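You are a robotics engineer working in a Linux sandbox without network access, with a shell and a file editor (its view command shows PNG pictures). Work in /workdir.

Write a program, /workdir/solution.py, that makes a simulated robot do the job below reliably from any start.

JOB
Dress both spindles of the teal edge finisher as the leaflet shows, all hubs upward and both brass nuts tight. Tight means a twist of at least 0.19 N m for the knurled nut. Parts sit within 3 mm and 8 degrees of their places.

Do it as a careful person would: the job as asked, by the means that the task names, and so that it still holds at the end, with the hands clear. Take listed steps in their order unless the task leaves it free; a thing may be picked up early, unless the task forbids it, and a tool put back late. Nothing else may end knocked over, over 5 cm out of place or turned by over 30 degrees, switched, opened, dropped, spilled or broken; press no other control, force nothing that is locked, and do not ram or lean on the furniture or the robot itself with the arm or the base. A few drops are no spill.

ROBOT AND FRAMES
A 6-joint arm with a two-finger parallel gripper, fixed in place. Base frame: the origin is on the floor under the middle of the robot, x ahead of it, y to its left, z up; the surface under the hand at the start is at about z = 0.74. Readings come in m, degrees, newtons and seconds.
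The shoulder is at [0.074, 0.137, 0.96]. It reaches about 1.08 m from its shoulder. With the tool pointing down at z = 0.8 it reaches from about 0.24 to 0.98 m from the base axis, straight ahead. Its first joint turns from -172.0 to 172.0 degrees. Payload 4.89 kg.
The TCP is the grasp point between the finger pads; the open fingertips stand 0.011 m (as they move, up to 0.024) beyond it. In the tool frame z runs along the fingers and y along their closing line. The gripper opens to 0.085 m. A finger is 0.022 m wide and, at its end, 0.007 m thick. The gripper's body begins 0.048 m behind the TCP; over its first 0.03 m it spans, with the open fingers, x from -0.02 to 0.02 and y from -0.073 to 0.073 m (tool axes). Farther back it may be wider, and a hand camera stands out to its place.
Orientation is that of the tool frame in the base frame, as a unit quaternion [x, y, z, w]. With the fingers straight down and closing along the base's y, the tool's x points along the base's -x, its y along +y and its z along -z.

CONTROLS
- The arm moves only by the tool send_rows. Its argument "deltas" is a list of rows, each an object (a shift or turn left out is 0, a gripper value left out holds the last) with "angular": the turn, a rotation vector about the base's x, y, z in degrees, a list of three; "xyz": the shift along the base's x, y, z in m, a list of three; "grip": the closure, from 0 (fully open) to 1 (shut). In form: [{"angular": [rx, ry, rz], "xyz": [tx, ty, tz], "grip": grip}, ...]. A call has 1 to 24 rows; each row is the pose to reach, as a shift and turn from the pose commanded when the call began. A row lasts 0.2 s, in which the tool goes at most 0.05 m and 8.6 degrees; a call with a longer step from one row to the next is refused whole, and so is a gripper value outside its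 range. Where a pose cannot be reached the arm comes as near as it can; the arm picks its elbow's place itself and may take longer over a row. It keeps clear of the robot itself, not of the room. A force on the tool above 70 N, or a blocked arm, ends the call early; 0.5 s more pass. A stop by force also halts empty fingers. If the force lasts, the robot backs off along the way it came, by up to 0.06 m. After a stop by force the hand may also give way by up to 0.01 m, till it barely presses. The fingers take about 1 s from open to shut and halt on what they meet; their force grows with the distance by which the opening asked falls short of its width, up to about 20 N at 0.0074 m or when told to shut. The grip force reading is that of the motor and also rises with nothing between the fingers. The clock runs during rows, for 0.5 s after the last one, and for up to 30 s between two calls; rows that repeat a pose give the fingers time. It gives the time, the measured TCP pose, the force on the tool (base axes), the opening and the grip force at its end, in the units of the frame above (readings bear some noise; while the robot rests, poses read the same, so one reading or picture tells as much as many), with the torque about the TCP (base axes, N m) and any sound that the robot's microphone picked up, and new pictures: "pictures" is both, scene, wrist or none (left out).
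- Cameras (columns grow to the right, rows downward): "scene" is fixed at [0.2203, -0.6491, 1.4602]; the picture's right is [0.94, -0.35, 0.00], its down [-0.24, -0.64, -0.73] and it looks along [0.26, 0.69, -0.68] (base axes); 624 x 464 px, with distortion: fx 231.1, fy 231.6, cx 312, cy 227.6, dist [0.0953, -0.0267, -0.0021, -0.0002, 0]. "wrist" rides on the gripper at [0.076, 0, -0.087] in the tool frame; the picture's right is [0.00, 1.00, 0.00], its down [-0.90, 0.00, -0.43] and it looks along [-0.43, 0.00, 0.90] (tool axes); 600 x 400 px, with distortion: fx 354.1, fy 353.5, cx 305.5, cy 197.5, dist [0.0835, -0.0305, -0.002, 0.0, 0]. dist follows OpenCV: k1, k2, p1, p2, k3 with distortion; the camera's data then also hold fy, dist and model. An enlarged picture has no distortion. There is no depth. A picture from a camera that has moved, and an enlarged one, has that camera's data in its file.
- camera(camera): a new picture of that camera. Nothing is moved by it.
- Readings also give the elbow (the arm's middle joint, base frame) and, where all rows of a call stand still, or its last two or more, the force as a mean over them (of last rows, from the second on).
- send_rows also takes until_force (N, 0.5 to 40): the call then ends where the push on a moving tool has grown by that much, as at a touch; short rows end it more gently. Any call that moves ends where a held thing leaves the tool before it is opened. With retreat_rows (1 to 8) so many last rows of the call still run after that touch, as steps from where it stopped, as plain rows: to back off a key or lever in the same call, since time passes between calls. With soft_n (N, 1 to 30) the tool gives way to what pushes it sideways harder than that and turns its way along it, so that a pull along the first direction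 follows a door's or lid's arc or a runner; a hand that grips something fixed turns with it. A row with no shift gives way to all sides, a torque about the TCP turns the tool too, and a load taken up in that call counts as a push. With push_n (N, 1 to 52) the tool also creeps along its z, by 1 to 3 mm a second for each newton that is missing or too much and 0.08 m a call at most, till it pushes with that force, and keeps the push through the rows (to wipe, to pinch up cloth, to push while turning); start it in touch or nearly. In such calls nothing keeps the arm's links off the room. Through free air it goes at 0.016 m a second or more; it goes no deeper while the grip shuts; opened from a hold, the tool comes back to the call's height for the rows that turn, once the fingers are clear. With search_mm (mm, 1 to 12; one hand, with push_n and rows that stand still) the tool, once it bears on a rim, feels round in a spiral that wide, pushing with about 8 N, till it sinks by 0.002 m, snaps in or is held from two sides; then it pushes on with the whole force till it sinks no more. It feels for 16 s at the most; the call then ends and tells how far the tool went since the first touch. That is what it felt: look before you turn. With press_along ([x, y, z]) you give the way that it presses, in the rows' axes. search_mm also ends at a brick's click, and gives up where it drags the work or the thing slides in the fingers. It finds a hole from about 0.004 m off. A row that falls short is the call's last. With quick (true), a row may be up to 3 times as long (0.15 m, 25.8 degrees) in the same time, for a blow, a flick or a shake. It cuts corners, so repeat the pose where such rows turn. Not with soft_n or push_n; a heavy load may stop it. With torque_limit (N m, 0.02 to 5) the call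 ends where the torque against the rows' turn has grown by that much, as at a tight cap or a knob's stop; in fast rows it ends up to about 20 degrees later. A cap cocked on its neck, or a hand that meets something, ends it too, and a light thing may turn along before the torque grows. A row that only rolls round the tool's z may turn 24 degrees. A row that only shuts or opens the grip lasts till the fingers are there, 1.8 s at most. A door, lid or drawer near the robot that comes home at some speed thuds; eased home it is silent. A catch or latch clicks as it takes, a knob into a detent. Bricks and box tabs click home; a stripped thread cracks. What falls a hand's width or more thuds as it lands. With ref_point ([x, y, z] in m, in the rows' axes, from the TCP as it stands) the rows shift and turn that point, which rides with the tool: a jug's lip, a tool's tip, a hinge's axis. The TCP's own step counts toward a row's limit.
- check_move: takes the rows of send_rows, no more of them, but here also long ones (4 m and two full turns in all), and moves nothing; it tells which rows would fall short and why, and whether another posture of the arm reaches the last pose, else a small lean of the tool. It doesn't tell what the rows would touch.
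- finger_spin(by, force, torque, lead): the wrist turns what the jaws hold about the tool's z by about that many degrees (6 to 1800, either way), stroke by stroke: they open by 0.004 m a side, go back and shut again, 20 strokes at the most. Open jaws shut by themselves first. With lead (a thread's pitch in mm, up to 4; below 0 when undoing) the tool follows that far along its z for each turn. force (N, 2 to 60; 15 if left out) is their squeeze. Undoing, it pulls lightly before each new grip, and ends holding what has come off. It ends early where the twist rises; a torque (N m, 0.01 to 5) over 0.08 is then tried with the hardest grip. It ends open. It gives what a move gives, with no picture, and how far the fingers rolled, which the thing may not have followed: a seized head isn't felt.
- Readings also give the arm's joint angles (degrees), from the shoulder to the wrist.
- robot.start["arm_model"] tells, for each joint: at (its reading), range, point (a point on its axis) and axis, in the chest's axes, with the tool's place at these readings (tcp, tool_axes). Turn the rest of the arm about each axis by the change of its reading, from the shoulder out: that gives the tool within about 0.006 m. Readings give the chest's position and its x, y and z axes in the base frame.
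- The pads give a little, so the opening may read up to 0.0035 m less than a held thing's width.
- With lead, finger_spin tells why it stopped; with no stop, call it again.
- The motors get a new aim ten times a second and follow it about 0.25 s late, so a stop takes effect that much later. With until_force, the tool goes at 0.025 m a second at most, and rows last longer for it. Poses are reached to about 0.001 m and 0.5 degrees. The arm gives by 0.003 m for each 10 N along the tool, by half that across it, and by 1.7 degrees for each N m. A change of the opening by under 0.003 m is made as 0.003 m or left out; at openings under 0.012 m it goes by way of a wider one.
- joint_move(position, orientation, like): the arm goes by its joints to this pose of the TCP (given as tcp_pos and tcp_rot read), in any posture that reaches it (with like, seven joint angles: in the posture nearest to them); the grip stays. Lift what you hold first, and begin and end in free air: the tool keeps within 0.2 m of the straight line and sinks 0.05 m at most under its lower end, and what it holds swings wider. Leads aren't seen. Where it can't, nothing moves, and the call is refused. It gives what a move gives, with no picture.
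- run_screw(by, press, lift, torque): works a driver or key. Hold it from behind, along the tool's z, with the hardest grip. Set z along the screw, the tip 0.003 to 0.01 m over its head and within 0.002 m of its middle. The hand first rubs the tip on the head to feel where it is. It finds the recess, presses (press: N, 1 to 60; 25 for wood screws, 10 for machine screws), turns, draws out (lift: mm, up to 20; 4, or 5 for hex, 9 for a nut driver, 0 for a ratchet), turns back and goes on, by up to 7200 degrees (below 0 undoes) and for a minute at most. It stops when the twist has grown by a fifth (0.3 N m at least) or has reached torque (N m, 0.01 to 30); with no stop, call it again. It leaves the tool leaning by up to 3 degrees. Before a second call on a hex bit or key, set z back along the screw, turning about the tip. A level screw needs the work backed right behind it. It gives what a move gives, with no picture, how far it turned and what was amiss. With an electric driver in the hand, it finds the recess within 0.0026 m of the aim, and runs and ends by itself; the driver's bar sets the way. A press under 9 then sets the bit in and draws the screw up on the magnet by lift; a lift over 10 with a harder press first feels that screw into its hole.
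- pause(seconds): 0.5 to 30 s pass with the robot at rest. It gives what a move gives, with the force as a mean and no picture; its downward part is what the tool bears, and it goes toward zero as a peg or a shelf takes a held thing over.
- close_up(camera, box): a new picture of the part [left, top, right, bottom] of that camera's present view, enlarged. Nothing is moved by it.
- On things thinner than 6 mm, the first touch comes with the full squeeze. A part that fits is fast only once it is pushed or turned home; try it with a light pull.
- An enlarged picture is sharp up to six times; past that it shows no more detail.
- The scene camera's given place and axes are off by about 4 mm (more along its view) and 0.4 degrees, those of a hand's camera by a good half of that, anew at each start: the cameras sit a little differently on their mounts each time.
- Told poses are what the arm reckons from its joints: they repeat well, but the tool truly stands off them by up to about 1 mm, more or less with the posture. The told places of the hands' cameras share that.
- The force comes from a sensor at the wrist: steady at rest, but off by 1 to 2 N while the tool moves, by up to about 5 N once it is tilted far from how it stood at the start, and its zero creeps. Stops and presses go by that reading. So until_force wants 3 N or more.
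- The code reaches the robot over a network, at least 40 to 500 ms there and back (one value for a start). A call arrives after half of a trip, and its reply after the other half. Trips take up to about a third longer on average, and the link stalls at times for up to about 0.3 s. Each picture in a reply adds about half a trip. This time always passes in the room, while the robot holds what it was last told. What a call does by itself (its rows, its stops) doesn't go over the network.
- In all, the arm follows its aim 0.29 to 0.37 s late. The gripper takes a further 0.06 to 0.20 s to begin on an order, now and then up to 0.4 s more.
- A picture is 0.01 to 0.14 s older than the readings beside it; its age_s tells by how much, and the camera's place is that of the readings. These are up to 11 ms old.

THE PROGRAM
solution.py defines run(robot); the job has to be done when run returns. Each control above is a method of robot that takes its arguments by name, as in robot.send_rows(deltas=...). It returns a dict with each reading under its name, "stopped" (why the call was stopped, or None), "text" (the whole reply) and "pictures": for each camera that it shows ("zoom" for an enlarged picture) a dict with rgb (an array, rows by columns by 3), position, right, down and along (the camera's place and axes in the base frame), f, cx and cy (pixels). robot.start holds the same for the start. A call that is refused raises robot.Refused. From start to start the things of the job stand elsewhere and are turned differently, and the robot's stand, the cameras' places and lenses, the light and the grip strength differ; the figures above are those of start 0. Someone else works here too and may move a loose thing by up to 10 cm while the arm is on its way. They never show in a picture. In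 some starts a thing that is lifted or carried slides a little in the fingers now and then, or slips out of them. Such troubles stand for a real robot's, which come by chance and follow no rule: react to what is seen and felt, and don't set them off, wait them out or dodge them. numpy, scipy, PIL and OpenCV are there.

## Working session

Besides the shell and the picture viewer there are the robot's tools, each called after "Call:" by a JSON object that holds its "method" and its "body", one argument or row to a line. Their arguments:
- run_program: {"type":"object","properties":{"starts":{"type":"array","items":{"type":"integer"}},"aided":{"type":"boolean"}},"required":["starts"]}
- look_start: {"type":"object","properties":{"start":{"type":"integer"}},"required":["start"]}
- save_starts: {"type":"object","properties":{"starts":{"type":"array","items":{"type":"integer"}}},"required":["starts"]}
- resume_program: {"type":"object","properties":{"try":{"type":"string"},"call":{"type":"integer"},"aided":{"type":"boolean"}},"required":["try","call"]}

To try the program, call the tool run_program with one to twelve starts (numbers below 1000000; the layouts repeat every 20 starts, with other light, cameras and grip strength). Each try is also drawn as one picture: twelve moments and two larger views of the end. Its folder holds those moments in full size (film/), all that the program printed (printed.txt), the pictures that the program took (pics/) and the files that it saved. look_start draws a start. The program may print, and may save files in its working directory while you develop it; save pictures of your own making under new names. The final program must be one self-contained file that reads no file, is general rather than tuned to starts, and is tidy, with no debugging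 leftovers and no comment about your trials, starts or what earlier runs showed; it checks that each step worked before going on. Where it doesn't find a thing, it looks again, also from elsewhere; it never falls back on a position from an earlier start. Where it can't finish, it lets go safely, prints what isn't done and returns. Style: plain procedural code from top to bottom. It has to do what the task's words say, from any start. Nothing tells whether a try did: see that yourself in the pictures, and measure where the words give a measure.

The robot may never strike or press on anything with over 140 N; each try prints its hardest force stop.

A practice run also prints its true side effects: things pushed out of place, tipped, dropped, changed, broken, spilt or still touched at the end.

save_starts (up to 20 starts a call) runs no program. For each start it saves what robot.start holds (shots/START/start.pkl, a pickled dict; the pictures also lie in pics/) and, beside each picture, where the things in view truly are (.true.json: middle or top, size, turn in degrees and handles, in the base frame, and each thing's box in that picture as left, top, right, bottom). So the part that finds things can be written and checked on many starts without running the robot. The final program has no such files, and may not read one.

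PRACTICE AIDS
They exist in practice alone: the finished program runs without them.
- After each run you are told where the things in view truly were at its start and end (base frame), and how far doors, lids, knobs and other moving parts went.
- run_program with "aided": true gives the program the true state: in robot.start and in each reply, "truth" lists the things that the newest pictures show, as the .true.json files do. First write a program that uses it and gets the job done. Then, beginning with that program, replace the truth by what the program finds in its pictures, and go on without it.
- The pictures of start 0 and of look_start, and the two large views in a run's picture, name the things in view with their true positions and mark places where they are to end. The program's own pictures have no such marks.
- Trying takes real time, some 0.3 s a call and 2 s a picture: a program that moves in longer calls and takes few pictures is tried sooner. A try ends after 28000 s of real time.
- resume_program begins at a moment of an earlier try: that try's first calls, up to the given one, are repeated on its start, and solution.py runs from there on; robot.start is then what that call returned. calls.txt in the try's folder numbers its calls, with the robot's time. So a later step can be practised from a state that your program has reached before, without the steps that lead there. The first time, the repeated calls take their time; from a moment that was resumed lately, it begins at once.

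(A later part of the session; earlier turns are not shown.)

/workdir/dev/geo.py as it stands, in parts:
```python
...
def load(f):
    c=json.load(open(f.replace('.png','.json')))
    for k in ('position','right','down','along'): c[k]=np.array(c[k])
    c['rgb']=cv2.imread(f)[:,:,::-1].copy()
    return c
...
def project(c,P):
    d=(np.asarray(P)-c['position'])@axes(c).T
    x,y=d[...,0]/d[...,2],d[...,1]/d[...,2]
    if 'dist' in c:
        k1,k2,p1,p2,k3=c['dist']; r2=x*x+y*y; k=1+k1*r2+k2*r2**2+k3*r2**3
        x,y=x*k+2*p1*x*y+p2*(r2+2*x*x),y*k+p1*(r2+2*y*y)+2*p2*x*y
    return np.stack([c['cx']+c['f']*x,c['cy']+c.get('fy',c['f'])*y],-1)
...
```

View /workdir/dev/a.png

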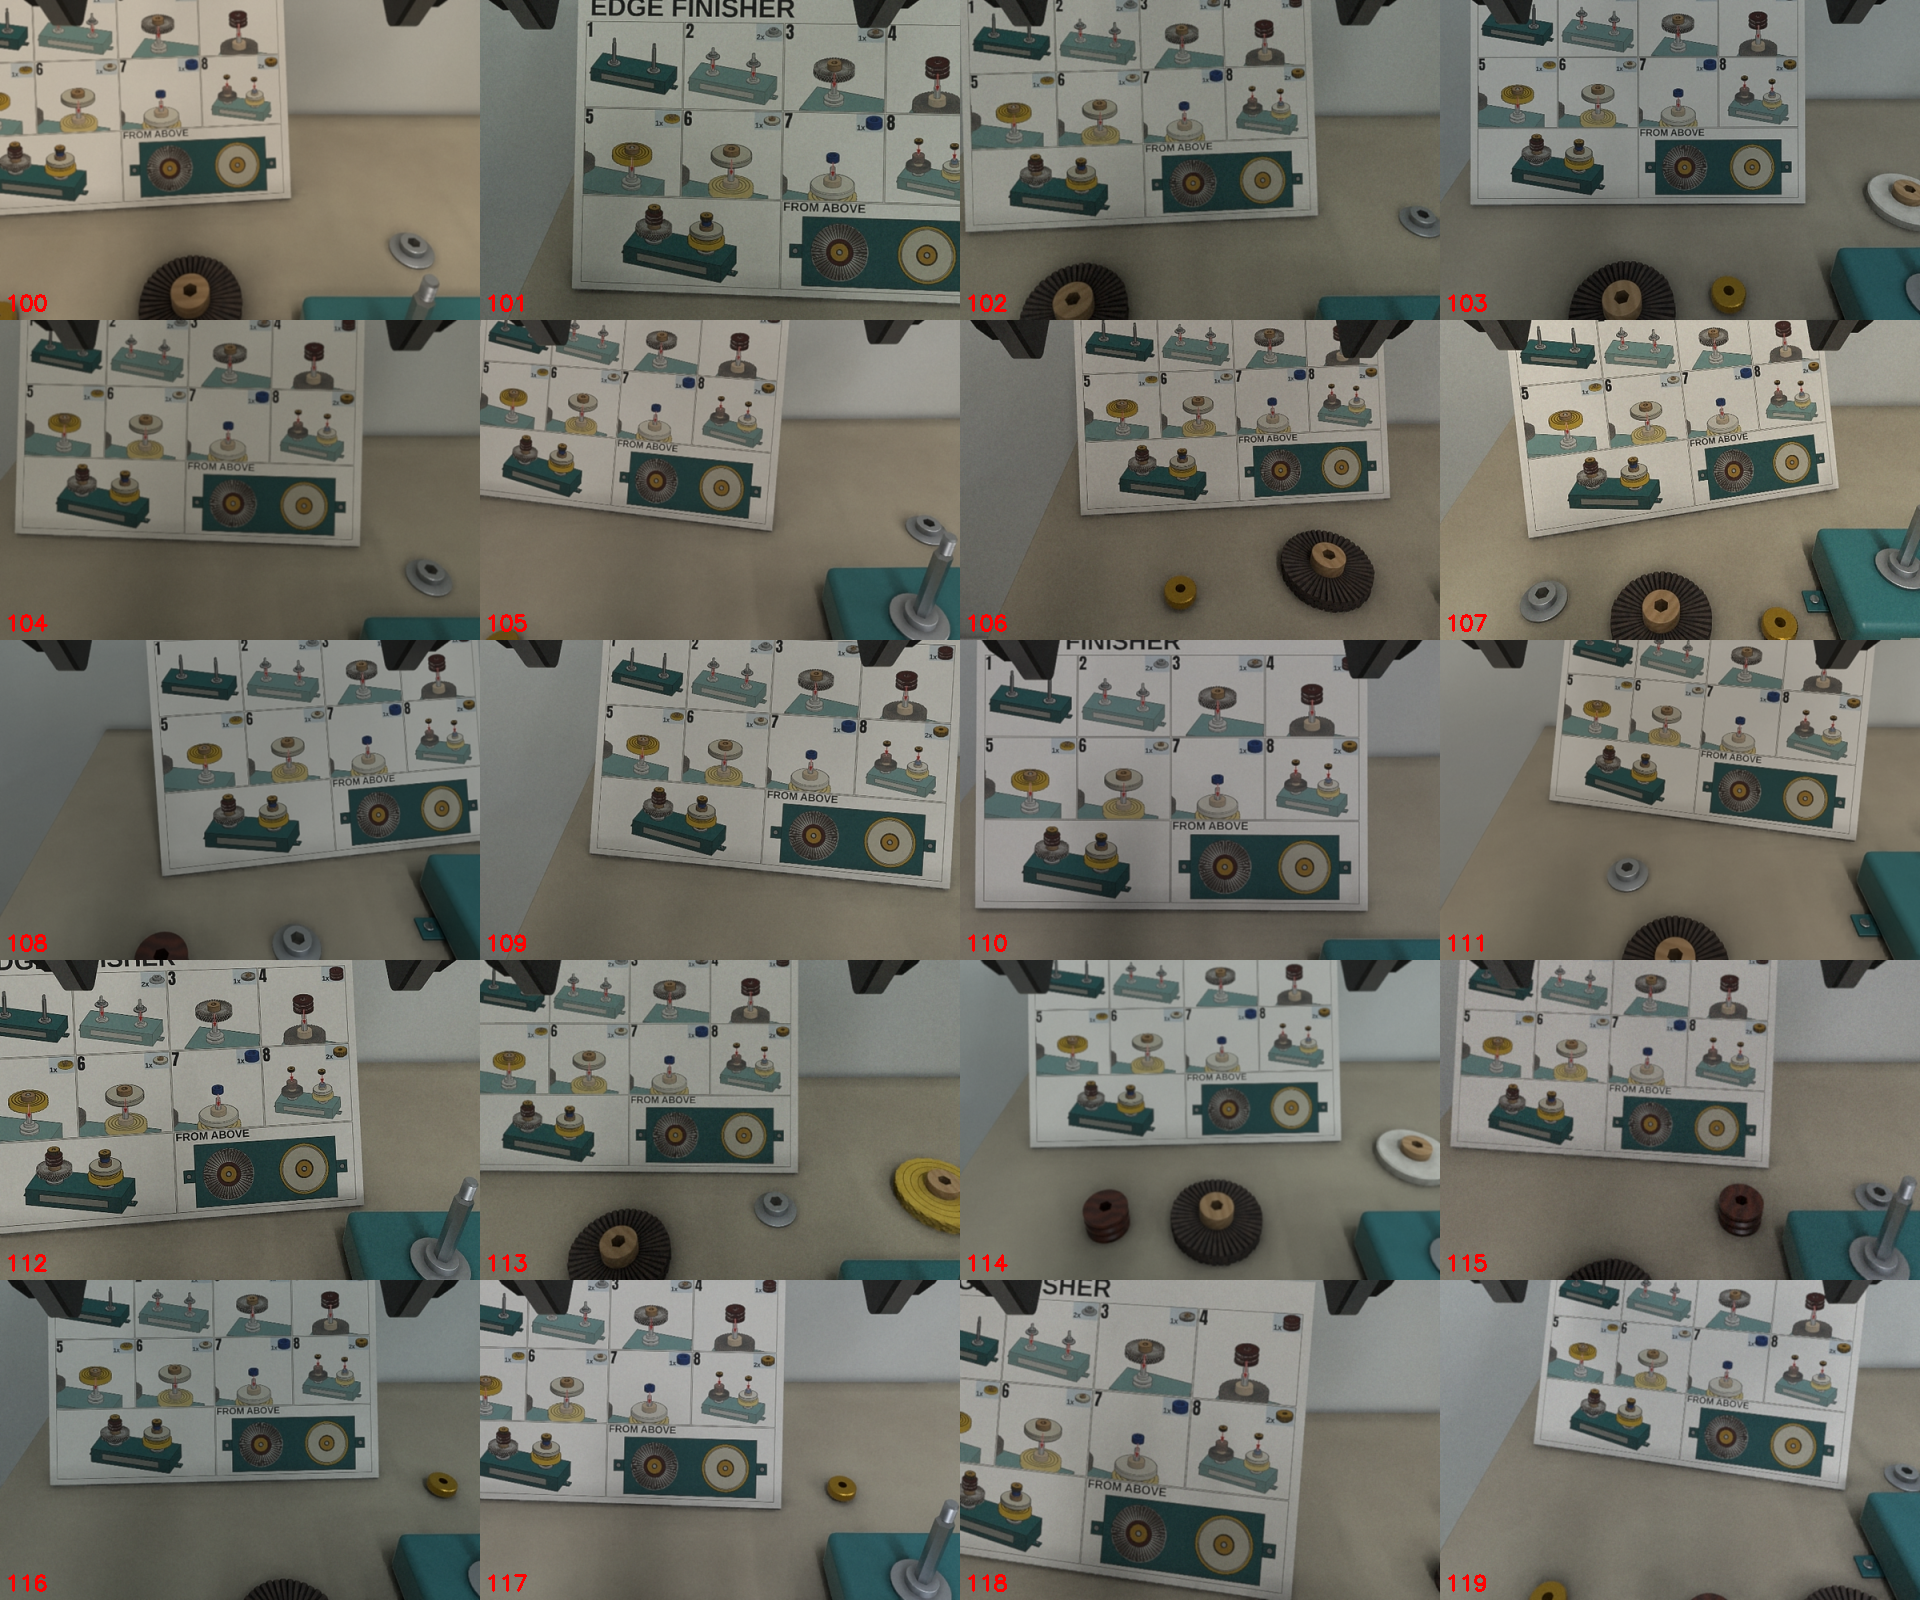

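```bash
cd /workdir; cat > dev/stats.py <<'E'
import sys,glob,pickle; sys.path.insert(0,'dev')
from geo import *
import collections
RES=0.002
def plan(c,z=0.752):
    X,Y=np.meshgrid(np.arange(0.15,1.25,RES),np.arange(-0.8,0.7,RES),indexing='ij')
    P=np.stack([X,Y,np.full_like(X,z)],-1); d=P-c['position']
    uv=project(c,P).astype(np.float32)
    ok=(d@c['along']>0.7*np.linalg.norm(d,axis=-1))&(uv[...,0]>1)&(uv[...,0]<598)&(uv[...,1]>1)&(uv[...,1]<398)
    ok&=~((uv[...,1]>248)&(abs(uv[...,0]-305)>110))
    return cv2.remap(c['rgb'],uv[...,0],uv[...,1],cv2.INTER_LINEAR),ok,X,Y
def feats(img,ok):
    L=np.log(cv2.GaussianBlur(img.astype(np.float32),(0,0),0.8)+6)
    f=np.dstack([L.mean(2),L[...,0]-L[...,1],L[...,2]-L[...,1]])
    m=np.median(f[ok],0)
    t=ok&(np.hypot(f[...,1]-m[1],f[...,2]-m[2])<0.05)&(abs(f[...,0]-m[0])<0.6)
    w=cv2.GaussianBlur(t.astype(np.float32),(0,0),20)[...,None]
    bg=(cv2.GaussianBlur(f*t[...,None],(0,0),20)+0.002*m)/(w+0.002)
    return f-bg,m
if __name__=='__main__':
    st=collections.defaultdict(list); M=[]
    rr={'steel flange':(0.009,0.02),'bristle wheel':(0.028,0.044),'grooved burnisher':(0.012,0.02),'cotton wheel':(0.028,0.044),'felt wheel':(0.026,0.04),'spacer':(0.006,0.011),'knurled nut':(0.008,0.014)}
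    for d in sorted(glob.glob('runs/01[12]_start1*')):
        T=pickle.load(open(d+'/truth.pkl','rb')); vis=[]
        for f in sorted(glob.glob(d+'/pics/*wrist.png'))[1:]:
            c=load(f); img,ok,X,Y=plan(c); F,m=feats(img,ok); M.append(m)
            vis.append(np.where(ok[...,None],img,0))
            for t in T:
                if t['name'] not in rr: continue
                r=np.hypot(X-t['centre'][0],Y-t['centre'][1]); a,b=rr[t['name']]; k=(r>a)&(r<b)
                if ok[k].all():
                    st[t['name']].append(np.median(F[k],0))
                    k=(r>t['size'][0]/2+0.008)&(r<t['size'][0]/2+0.018)
                    if ok[k].all(): st['ring '+t['name']].append(np.median(F[k],0))
            k=ok&(F[...,1]<-0.3)&(X<0.9)
            if k.sum()>2000: st['teal'].append(np.median(F[k],0))
        if d[-3:] in('107','101'): cv2.imwrite(f'dev/o{d[-3:]}.png',np.vstack([np.hstack(vis[:3]),np.hstack(vis[3:])])[:,:,::-1])
    for k,v in sorted(st.items()):
        v=np.array(v); print(f'{k:24s}',len(v),*[np.percentile(v[:,i],[0,5,50,95,100]).round(2) for i in range(3)])
    M=np.array(M); print('table',*[np.percentile(M[:,i],[0,5,50,95,100]).round(2) for i in range(3)])
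E
python3 dev/stats.py
```

```text
bristle wheel            36 [-1.21 -1.12 -0.93 -0.85 -0.82] [0.05 0.05 0.06 0.07 0.07] [0.   0.04 0.05 0.06 0.06]
cotton wheel             30 [-0.25 -0.19 -0.13 -0.1  -0.1 ] [0.1  0.11 0.12 0.13 0.13] [-0.74 -0.74 -0.72 -0.7  -0.7 ]
felt wheel               26 [0.23 0.26 0.3  0.33 0.34] [-0.03 -0.03 -0.03 -0.03 -0.02] [0.06 0.06 0.07 0.07 0.08]
grooved burnisher        40 [-1.04 -0.99 -0.86 -0.74 -0.6 ] [0.3  0.3  0.34 0.38 0.39] [-0.03 -0.02  0.    0.02  0.02]
knurled nut              83 [-0.69 -0.66 -0.56 -0.36 -0.17] [0.17 0.18 0.19 0.2  0.2 ] [-0.96 -0.94 -0.89 -0.84 -0.75]
ring bristle wheel       29 [-0.13 -0.12 -0.03 -0.01  0.  ] [-0.   -0.   -0.    0.    0.02] [-0.05 -0.    0.    0.    0.  ]
ring cotton wheel        22 [-0.12 -0.1  -0.06 -0.04 -0.04] [0. 0. 0. 0. 0.] [-0.01 -0.01 -0.   -0.   -0.  ]
ring felt wheel          19 [-0.06 -0.06 -0.03 -0.01 -0.  ] [-0. -0.  0.  0.  0.] [-0. -0. -0.  0.  0.]
ring grooved burnisher   34 [-0.16 -0.15 -0.07 -0.02  0.14] [-0.   -0.    0.    0.01  0.01] [-0.03 -0.    0.    0.    0.01]
ring knurled nut         62 [-0.16 -0.07 -0.04  0.01  0.06] [-0.01 -0.    0.    0.    0.02] [-0.05 -0.    0.    0.    0.01]
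ring spacer              39 [-0.08 -0.06 -0.02  0.    0.01] [-0. -0. -0.  0.  0.] [-0.    0.    0.    0.01  0.01]
ring steel flange        53 [-0.04 -0.03  0.    0.04  0.05] [-0. -0.  0.  0.  0.] [-0.   -0.   -0.    0.    0.01]
spacer                   45 [-0.62 -0.58 -0.52 -0.46 -0.45] [-0.47 -0.46 -0.41 -0.32 -0.21] [0.42 0.56 0.63 0.67 0.68]
steel flange             76 [-0.26 -0.22 -0.14 -0.03  0.12] [-0.08 -0.08 -0.07 -0.06 -0.06] [0.09 0.1  0.12 0.13 0.14]
teal                     82 [-0.78 -0.44 -0.35 -0.3  -0.28] [-0.68 -0.67 -0.64 -0.6  -0.49] [0.04 0.14 0.15 0.15 0.15]
table [4.54 4.59 4.76 4.97 5.06] [-0.02 -0.01  0.03  0.07  0.09] [-0.19 -0.17 -0.13 -0.09 -0.06]
```

View /workdir/dev/o107.png

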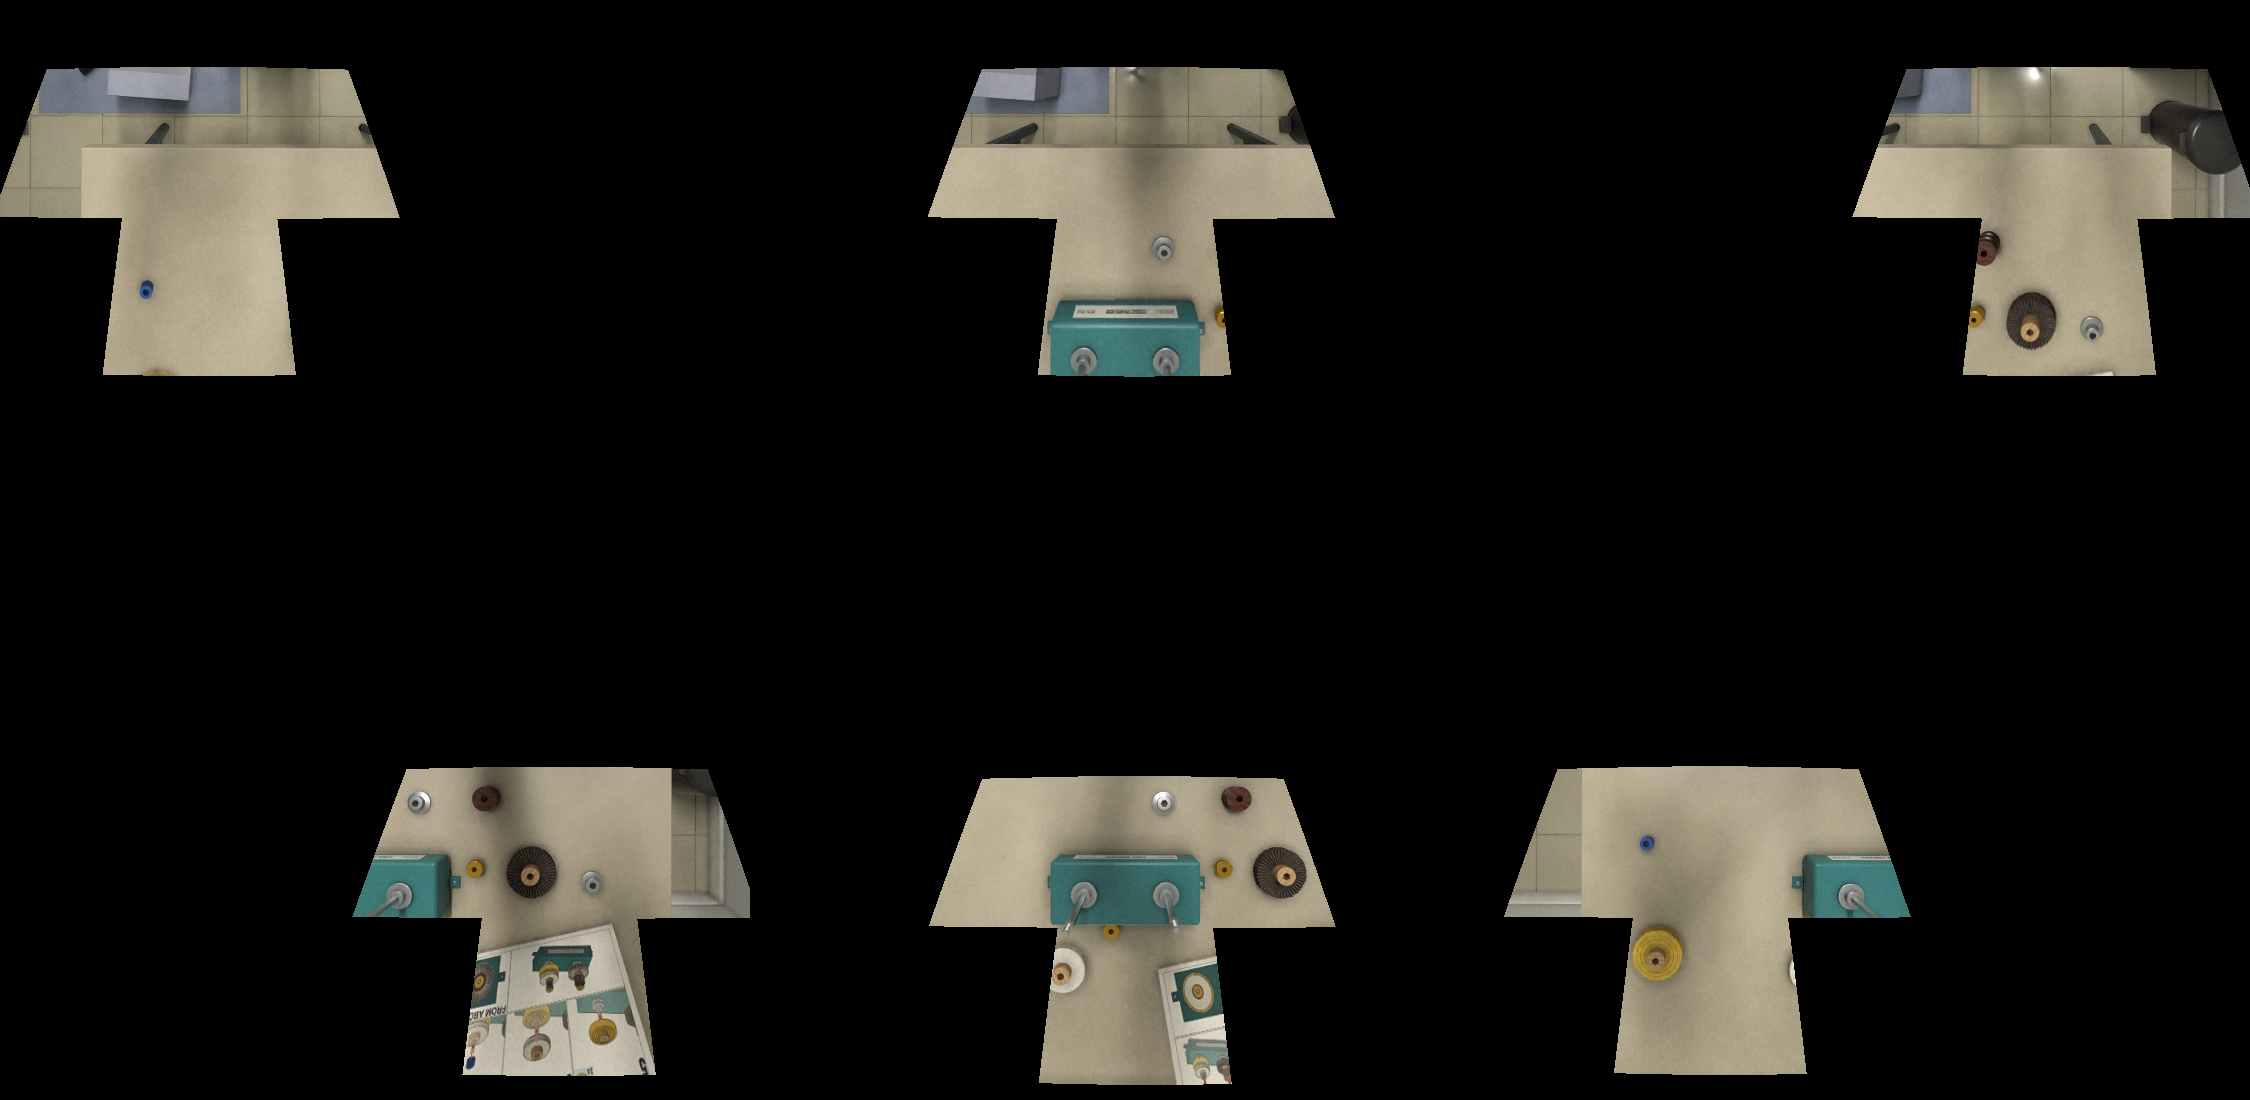

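```bash
cd /workdir; ls; ls dev runs; cat dev/lib0.py; cat dev/geo.py; cat dev/cal.py
```

```text
dev
pics
runs
shots
solution.py
start0
dev:
003_zoom.png
004_zoom.png
005_zoom.png
006_zoom.png
007_zoom.png
011_zoom.png
012_zoom.png
a.png
b.png
cal.py
exp1.py
exp2.py
exp3.py
exp4.py
exph.py
geo.py
leaf.png
lib0.py
m_scene0.png
m_scene1.png
m_wrist0.png
m_wrist1.png
mont.py
o101.png
o107.png
sheet.py
sp.png
stats.py

runs:
002_start1
003_start0
004_start0
005_start0
006_start0
007_start0
008_start0
009_start0
010_start0
011_start100
011_start101
011_start102
011_start103
011_start104
011_start105
011_start106
011_start107
011_start108
011_start109
012_start110
012_start111
012_start112
012_start113
012_start114
012_start115
012_start116
012_start117
012_start118
012_start119
import numpy as np, pickle, cv2
from scipy.spatial.transform import Rotation as R
DOWN=R.from_quat([0,1,0,0])
S={}
def init(robot):
    S['r']=r=robot.start; S['p']=np.array(r['tcp_pos']); S['q']=R.from_quat(r['tcp_rot'])
    M=S['q'].as_matrix(); S['yaw']=np.degrees(np.arctan2(-M[0,1],M[1,1])); S['tilt']=0
def pose():
    return np.array(S['r']['tcp_pos']),R.from_quat(S['r']['tcp_rot'])
def ori(yaw,tilt=0):
    return R.from_euler('z',yaw,degrees=True)*R.from_euler('y',-tilt,degrees=True)*DOWN
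def move(robot,p,yaw=None,tilt=None,grip=None,step=0.04,turn=8,hold=1,**kw):
    p=np.array(p,float); p0,y0,t0=S['p'],S['yaw'],S['tilt']
    yaw=y0 if yaw is None else yaw; tilt=t0 if tilt is None else tilt
    n=int(max(1,np.ceil(np.linalg.norm(p-p0)/step),np.ceil(np.hypot(yaw-y0,tilt-t0)/turn)))
    way=[(p0+(p-p0)*s,y0+(yaw-y0)*s,t0+(tilt-t0)*s) for s in np.arange(1,n+1)/n]+[(p,yaw,tilt)]*hold
    for i in range(0,len(way),20):
        rows=[{'xyz':list(a-S['p']),'angular':list(np.degrees((ori(b,c)*S['q'].inv()).as_rotvec()))} for a,b,c in way[i:i+20]]
        if grip is not None:
            for r in rows: r['grip']=grip
        S['r']=r=robot.send_rows(deltas=rows,**kw)
        S['p'],S['yaw'],S['tilt']=way[i:i+20][-1]; S['q']=ori(S['yaw'],S['tilt'])
        if r['stopped'] or 'push_n' in kw:
            S['p']=np.array(r['tcp_pos'])
            if r['stopped']: break
    return r
def grip(robot,g,n=1):
    S['r']=robot.send_rows(deltas=[{'grip':g}]*n); return S['r']
def camera_pose():
    p,q=pose(); M=q.as_matrix()
    return dict(position=p+M@[0.076,0,-0.087],right=M@[0,1,0],down=M@[-0.9025,0,-0.4305],along=M@[-0.4305,0,0.9025],f=354.1,cx=305.5,cy=197.5)
def proj(c,P):
    d=np.array(P)-c['position']; z=d@c['along']
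    x,y=d@c['right']/z,d@c['down']/z
    r2=x*x+y*y; k=1+0.0835*r2-0.0305*r2*r2
    return np.array([c['cx']+c['f']*x*k,c['cy']+c['f']*y*k])
def zoom(robot,P,w=100):
    u,v=proj(camera_pose(),P); h=w*2/3
    u=np.clip(u,w/2,600-w/2); v=np.clip(v,h/2,400-h/2)
    return robot.close_up(camera='wrist',box=[int(u-w/2),int(v-h/2),int(u+w/2),int(v+h/2)])['pictures']['zoom']
def scene_zoom(robot,P,w=110):
    c=robot.start['pictures']['scene']
    d=np.array(P)-c['position']; z=d@c['along']
    x,y=d@c['right']/z,d@c['down']/z
    r2=x*x+y*y; k=1+0.0953*r2-0.0267*r2*r2
    u,v=c['cx']+c['f']*x*k,c['cy']+c['f']*y*k
    u=np.clip(u,w/2,624-w/2); v=np.clip(v,w*.37,464-w*.37)
    robot.close_up(camera='scene',box=[int(u-w/2),int(v-w*.37),int(u+w/2),int(v+w*.37)])
def short(r):
    e=(np.array(r['tcp_pos'])-S['p'])*1000; a=np.degrees((R.from_quat(r['tcp_rot'])*S['q'].inv()).as_rotvec())
    return f"t={r['t']} p={r['tcp_pos']} e={e.round(1).tolist()} a={a.round(2).tolist()} F={r['contact_force']} T={r['wrist_torque']} w={r['gripper_width']} g={r['grasp_force']} {r['stopped'] or ''}"
import json,cv2,numpy as np
def load(f):
    c=json.load(open(f.replace('.png','.json')))
    for k in ('position','right','down','along'): c[k]=np.array(c[k])
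    c['rgb']=cv2.imread(f)[:,:,::-1].copy()
    return c
def axes(c): return np.array([c['right'],c['down'],c['along']])
def project(c,P):
    d=(np.asarray(P)-c['position'])@axes(c).T
    x,y=d[...,0]/d[...,2],d[...,1]/d[...,2]
    if 'dist' in c:
        k1,k2,p1,p2,k3=c['dist']; r2=x*x+y*y; k=1+k1*r2+k2*r2**2+k3*r2**3
        x,y=x*k+2*p1*x*y+p2*(r2+2*x*x),y*k+p1*(r2+2*y*y)+2*p2*x*y
    return np.stack([c['cx']+c['f']*x,c['cy']+c.get('fy',c['f'])*y],-1)
def ray(c,uv):
    K=np.array([[c['f'],0,c['cx']],[0,c.get('fy',c['f']),c['cy']],[0,0,1.]])
    n=cv2.undistortPoints(np.array(uv,float).reshape(-1,1,2),K,np.array(c.get('dist',[0]*5),float)).reshape(-1,2)
    d=np.c_[n,np.ones(len(n))]@axes(c)
    return d/np.linalg.norm(d,axis=1)[:,None]
def onz(c,uv,z):
    d=ray(c,uv); return c['position']+d*((z-c['position'][2])/d[:,2])[:,None]
def tri(obs):
    A=np.zeros((3,3)); b=np.zeros(3)
    for c,uv in obs:
        d=ray(c,uv)[0]; M=np.eye(3)-np.outer(d,d); A+=M; b+=M@c['position']
    P=np.linalg.solve(A,b)
    return P,[np.round(project(c,P)-uv,1) for c,uv in obs]
def ortho(c,xy,z,half,res):
    n=int(round(half/res)); g=(np.arange(2*n+1)-n)*res
    X,Y=np.meshgrid(g+xy[0],g+xy[1])
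    uv=project(c,np.stack([X,Y,np.full_like(X,z)],-1)).astype(np.float32)
    return cv2.remap(c['rgb'],uv[...,0],uv[...,1],cv2.INTER_LINEAR)
import sys,glob; sys.path.insert(0,'dev')
from geo import *
from scipy.optimize import least_squares
from scipy.ndimage import gaussian_filter1d
from scipy.spatial.transform import Rotation as R
def sample(c,P,img=None):
    uv=project(c,P).astype(np.float32)
    img=c['rgb'].astype(np.float32) if img is None else img
    return cv2.remap(img,uv[...,0],uv[...,1],cv2.INTER_LINEAR,borderMode=cv2.BORDER_CONSTANT,borderValue=(np.nan,)*3)
def collar(c,P):
    P=np.array(P,float); a=np.radians(np.arange(0,360,3.)); u=np.c_[np.cos(a),np.sin(a),0*a]
    for span in (0.006,0.002):
        r=np.arange(0.024-span,0.024+span,0.00005)
        v=sample(c,P+u[:,None]*r[None,:,None])[...,0]
        g=np.nan_to_num(-gaussian_filter1d(v,3,axis=1,order=1)); i=g.argmax(1); w=g.max(1)
        ok=w>0.3*np.median(w); pts=(P+u*r[i][:,None])[ok,:2]
        s=least_squares(lambda x:np.linalg.norm(pts-x[:2],axis=1)-x[2],[*P[:2],0.024],loss='cauchy',f_scale=0.0001)
        P[:2]=s.x[:2]
    return P,s.x[2],np.mean(abs(s.fun)<0.0003)
def fixed(c,x):
    A=axes(c); c=dict(c); c['position']=c['position']+x[:3]@A
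    c['right'],c['down'],c['along']=R.from_rotvec(x[3:6]).as_matrix()@A
    return c
if __name__=='__main__':
    obs=[]
    for k,f in enumerate(sorted(glob.glob('runs/007_start0/pics/*zoom.png'))[:10]):
        c=load(f); P,r,q=collar(c,[[0.716,0.126,0.794],[0.716,-0.0245,0.794]][k//5]); print(f,P.round(5),round(r,5),q)
        obs.append((c,k//5,project(c,P)))
    def res(x,obs):
        out=[]
        for c,k,uv in obs:
            P=np.r_[x[6+2*k:8+2*k],x[10]]; cc=fixed(c,x)
            out+=list((project(cc,P)-uv)/c['f']*np.linalg.norm(P-c['position'])/0.0001)
        return np.r_[out,x[:3]/0.002,x[3:6]/0.004]
    for sub in (obs,obs[:5],obs[5:]):
        s=least_squares(res,[0]*6+[0.716,0.126,0.716,-0.0245,0.794],args=(sub,),x_scale=0.001)
        J=s.jac; sd=np.sqrt(np.diag(np.linalg.pinv(J.T@J)))
        print((s.x[:3]*1000).round(2),np.degrees(s.x[3:6]).round(3),s.x[6:].round(5),'\n sd',(sd*1000).round(2),'\n',(s.fun[:-6]*0.1).round(2))
        if sub is obs: X=s.x
    for n,z,pts in [('003_zoom',0.754,[(296,147),(317,293)]),('008_zoom',0.77,[(302,131),(319,289)]),('013_zoom',.768,[(279,138),(338,282)]),('018_zoom',.768,[(314,140),(300,295)]),('023_zoom',.766,[(327,149),(300,302)]),('027_zoom',.752,[(315,141),(312,288)]),('032_zoom',.756,[(311,157),(311,265)])]:
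        print(onz(fixed(load(f'runs/005_start0/pics/{n}.png'),X),pts,z).mean(0).round(4))
    L=lambda n: fixed(load(f'runs/005_start0/pics/{n}.png'),X)
    print(tri([(L('049_wrist'),(330,292)),(L('053_wrist'),(251,277)),(L('056_wrist'),(221,213))]))
    print(tri([(L('043_wrist'),(213,190)),(L('053_wrist'),(579,270))]))
    L7=lambda n: fixed(load(f'runs/007_start0/pics/{n}_zoom.png'),X)
    print('hex foot',tri([(L7('002'),(299,182)),(L7('011'),(298,197))]),tri([(L7('016'),(301,182)),(L7('025'),(301,195))]))
    print('hex top corner',tri([(L7('002'),(296,294)),(L('041_zoom'),(54,274)),(L('037_zoom'),(352,365))]))
    print('hex top corner',tri([(L7('016'),(299,316)),(L('054_zoom'),(105,302)),(L('050_zoom'),(384,365))]))
    print(list(X))
```

```bash
cd /workdir; cat dev/stats.py; cat solution.py; for f in dev/exp3.py dev/exp4.py; do echo "## $f"; cat $f; done
```

```text
import sys,glob,pickle; sys.path.insert(0,'dev')
from geo import *
import collections
RES=0.002
def plan(c,z=0.752):
    X,Y=np.meshgrid(np.arange(0.15,1.25,RES),np.arange(-0.8,0.7,RES),indexing='ij')
    P=np.stack([X,Y,np.full_like(X,z)],-1); d=P-c['position']
    uv=project(c,P).astype(np.float32)
    ok=(d@c['along']>0.7*np.linalg.norm(d,axis=-1))&(uv[...,0]>1)&(uv[...,0]<598)&(uv[...,1]>1)&(uv[...,1]<398)
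    ok&=~((uv[...,1]>248)&(abs(uv[...,0]-305)>110))
    return cv2.remap(c['rgb'],uv[...,0],uv[...,1],cv2.INTER_LINEAR),ok,X,Y
def feats(img,ok):
    L=np.log(cv2.GaussianBlur(img.astype(np.float32),(0,0),0.8)+6)
    f=np.dstack([L.mean(2),L[...,0]-L[...,1],L[...,2]-L[...,1]])
    m=np.median(f[ok],0)
    t=ok&(np.hypot(f[...,1]-m[1],f[...,2]-m[2])<0.05)&(abs(f[...,0]-m[0])<0.6)
    w=cv2.GaussianBlur(t.astype(np.float32),(0,0),20)[...,None]
    bg=(cv2.GaussianBlur(f*t[...,None],(0,0),20)+0.002*m)/(w+0.002)
    return f-bg,m
if __name__=='__main__':
    st=collections.defaultdict(list); M=[]
    rr={'steel flange':(0.009,0.02),'bristle wheel':(0.028,0.044),'grooved burnisher':(0.012,0.02),'cotton wheel':(0.028,0.044),'felt wheel':(0.026,0.04),'spacer':(0.006,0.011),'knurled nut':(0.008,0.014)}
    for d in sorted(glob.glob('runs/01[12]_start1*')):
        T=pickle.load(open(d+'/truth.pkl','rb')); vis=[]
        for f in sorted(glob.glob(d+'/pics/*wrist.png'))[1:]:
            c=load(f); img,ok,X,Y=plan(c); F,m=feats(img,ok); M.append(m)
            vis.append(np.where(ok[...,None],img,0))
            for t in T:
                if t['name'] not in rr: continue
                r=np.hypot(X-t['centre'][0],Y-t['centre'][1]); a,b=rr[t['name']]; k=(r>a)&(r<b)
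                if ok[k].all():
                    st[t['name']].append(np.median(F[k],0))
                    k=(r>t['size'][0]/2+0.008)&(r<t['size'][0]/2+0.018)
                    if ok[k].all(): st['ring '+t['name']].append(np.median(F[k],0))
            k=ok&(F[...,1]<-0.3)&(X<0.9)
            if k.sum()>2000: st['teal'].append(np.median(F[k],0))
        if d[-3:] in('107','101'): cv2.imwrite(f'dev/o{d[-3:]}.png',np.vstack([np.hstack(vis[:3]),np.hstack(vis[3:])])[:,:,::-1])
    for k,v in sorted(st.items()):
        v=np.array(v); print(f'{k:24s}',len(v),*[np.percentile(v[:,i],[0,5,50,95,100]).round(2) for i in range(3)])
    M=np.array(M); print('table',*[np.percentile(M[:,i],[0,5,50,95,100]).round(2) for i in range(3)])
import numpy as np, pickle, cv2
from scipy.spatial.transform import Rotation as R
DOWN=R.from_quat([0,1,0,0])
S={}
def init(robot):
    S['r']=r=robot.start; S['p']=np.array(r['tcp_pos']); S['q']=R.from_quat(r['tcp_rot'])
    M=S['q'].as_matrix(); S['yaw']=np.degrees(np.arctan2(-M[0,1],M[1,1])); S['tilt']=0
def pose():
    return np.array(S['r']['tcp_pos']),R.from_quat(S['r']['tcp_rot'])
def ori(yaw,tilt=0):
    return R.from_euler('z',yaw,degrees=True)*R.from_euler('y',-tilt,degrees=True)*DOWN
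def move(robot,p,yaw=None,tilt=None,grip=None,step=0.04,turn=8,hold=1,**kw):
    p=np.array(p,float); p0,y0,t0=S['p'],S['yaw'],S['tilt']
    yaw=y0 if yaw is None else yaw; tilt=t0 if tilt is None else tilt
    n=int(max(1,np.ceil(np.linalg.norm(p-p0)/step),np.ceil(np.hypot(yaw-y0,tilt-t0)/turn)))
    way=[(p0+(p-p0)*s,y0+(yaw-y0)*s,t0+(tilt-t0)*s) for s in np.arange(1,n+1)/n]+[(p,yaw,tilt)]*hold
    for i in range(0,len(way),20):
        rows=[{'xyz':list(a-S['p']),'angular':list(np.degrees((ori(b,c)*S['q'].inv()).as_rotvec()))} for a,b,c in way[i:i+20]]
        if grip is not None:
            for r in rows: r['grip']=grip
        S['r']=r=robot.send_rows(deltas=rows,**kw)
        S['p'],S['yaw'],S['tilt']=way[i:i+20][-1]; S['q']=ori(S['yaw'],S['tilt'])
        if r['stopped'] or 'push_n' in kw:
            S['p']=np.array(r['tcp_pos'])
            if r['stopped']: break
    return r
def grip(robot,g,n=1):
    S['r']=robot.send_rows(deltas=[{'grip':g}]*n); return S['r']
def camera_pose():
    p,q=pose(); M=q.as_matrix()
    return dict(position=p+M@[0.076,0,-0.087],right=M@[0,1,0],down=M@[-0.9025,0,-0.4305],along=M@[-0.4305,0,0.9025],f=354.1,cx=305.5,cy=197.5)
def proj(c,P):
    d=np.array(P)-c['position']; z=d@c['along']
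    x,y=d@c['right']/z,d@c['down']/z
    r2=x*x+y*y; k=1+0.0835*r2-0.0305*r2*r2
    return np.array([c['cx']+c['f']*x*k,c['cy']+c['f']*y*k])
def zoom(robot,P,w=100):
    u,v=proj(camera_pose(),P); h=w*2/3
    u=np.clip(u,w/2,600-w/2); v=np.clip(v,h/2,400-h/2)
    return robot.close_up(camera='wrist',box=[int(u-w/2),int(v-h/2),int(u+w/2),int(v+h/2)])['pictures']['zoom']
def scene_zoom(robot,P,w=110):
    c=robot.start['pictures']['scene']
    d=np.array(P)-c['position']; z=d@c['along']
    x,y=d@c['right']/z,d@c['down']/z
    r2=x*x+y*y; k=1+0.0953*r2-0.0267*r2*r2
    u,v=c['cx']+c['f']*x*k,c['cy']+c['f']*y*k
    u=np.clip(u,w/2,624-w/2); v=np.clip(v,w*.37,464-w*.37)
    robot.close_up(camera='scene',box=[int(u-w/2),int(v-w*.37),int(u+w/2),int(v+w*.37)])
def short(r):
    e=(np.array(r['tcp_pos'])-S['p'])*1000; a=np.degrees((R.from_quat(r['tcp_rot'])*S['q'].inv()).as_rotvec())
    return f"t={r['t']} p={r['tcp_pos']} e={e.round(1).tolist()} a={a.round(2).tolist()} F={r['contact_force']} T={r['wrist_torque']} w={r['gripper_width']} g={r['grasp_force']} {r['stopped'] or ''}"
def run(robot):
    init(robot)
    T={}
    for x,y in ((0.38,-0.40),(0.38,-0.03),(0.38,0.32),(0.68,0.32),(0.70,-0.03),(0.68,-0.38)):
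        r=move(robot,[x,y,1.09],0,0)
        e=np.linalg.norm(np.array(r['tcp_pos'])-S['p'])
        if e>0.003: print('short',x,y,short(r))
        r=robot.camera(camera='wrist')
        for t in r['truth']: T[t['name']+str(t['centre'])]=t
        if (x,y)==(0.68,0.32):
            move(robot,[0.66,0.25,1.09],0,35)
            r=robot.close_up(camera='wrist',box=[90,0,510,280])
            for t in r['truth']: T[t['name']+str(t['centre'])]=t
    pickle.dump(list(T.values()),open('truth.pkl','wb'))
    print([t for t in T.values() if t['name']=='leaflet'])
## dev/exp3.py
def txt(r): return ' | '.join(l for l in r['text'].split('\n') if not l.startswith(('joint','elbow','chest')))
def run(robot):
    init(robot)
    name='knurled nut'
    for k,z in ((0,0.8745),):
        move(robot,[*SP[k],0.96],0,grip=G(0.05))
        move(robot,[*SP[k],z+0.003+ext(0.034)])
        r=robot.camera(camera='wrist'); print(tr(r,name,SP[k]))
        r=grip(robot,1.0); print('grip',short(r))
        for i in range(1,16):
            r=move(robot,S['p'],-1.0*i); print(i,short(r),r.get('sound'))
            if i%3==0: print(tr(robot.camera(camera='wrist'),name,SP[k]))
            if abs(r['wrist_torque'][2])>0.5: break
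        y=S['yaw']
        for i in range(1,25):
            r=move(robot,S['p'],y+1.0*i); print(-i,short(r))
            if i%4==0: print(tr(robot.camera(camera='wrist'),name,SP[k]))
        r=move(robot,S['p'],S['yaw']-60,turn=1.5,torque_limit=0.25); print(txt(r))
        print(tr(robot.camera(camera='wrist'),name,SP[k]))
        r=grip(robot,G(0.05)); print('open',short(r))
## dev/exp4.py
def run(robot):
    init(robot)
    T={}
    for x,y in ((0.38,-0.40),(0.38,-0.03),(0.38,0.32),(0.68,0.32),(0.70,-0.03),(0.68,-0.38)):
        r=move(robot,[x,y,1.09],0,0)
        e=np.linalg.norm(np.array(r['tcp_pos'])-S['p'])
        if e>0.003: print('short',x,y,short(r))
        r=robot.camera(camera='wrist')
        for t in r['truth']: T[t['name']+str(t['centre'])]=t
        if (x,y)==(0.68,0.32):
            move(robot,[0.66,0.25,1.09],0,35)
            r=robot.close_up(camera='wrist',box=[90,0,510,280])
            for t in r['truth']: T[t['name']+str(t['centre'])]=t
    pickle.dump(list(T.values()),open('truth.pkl','wb'))
    print([t for t in T.values() if t['name']=='leaflet'])
```

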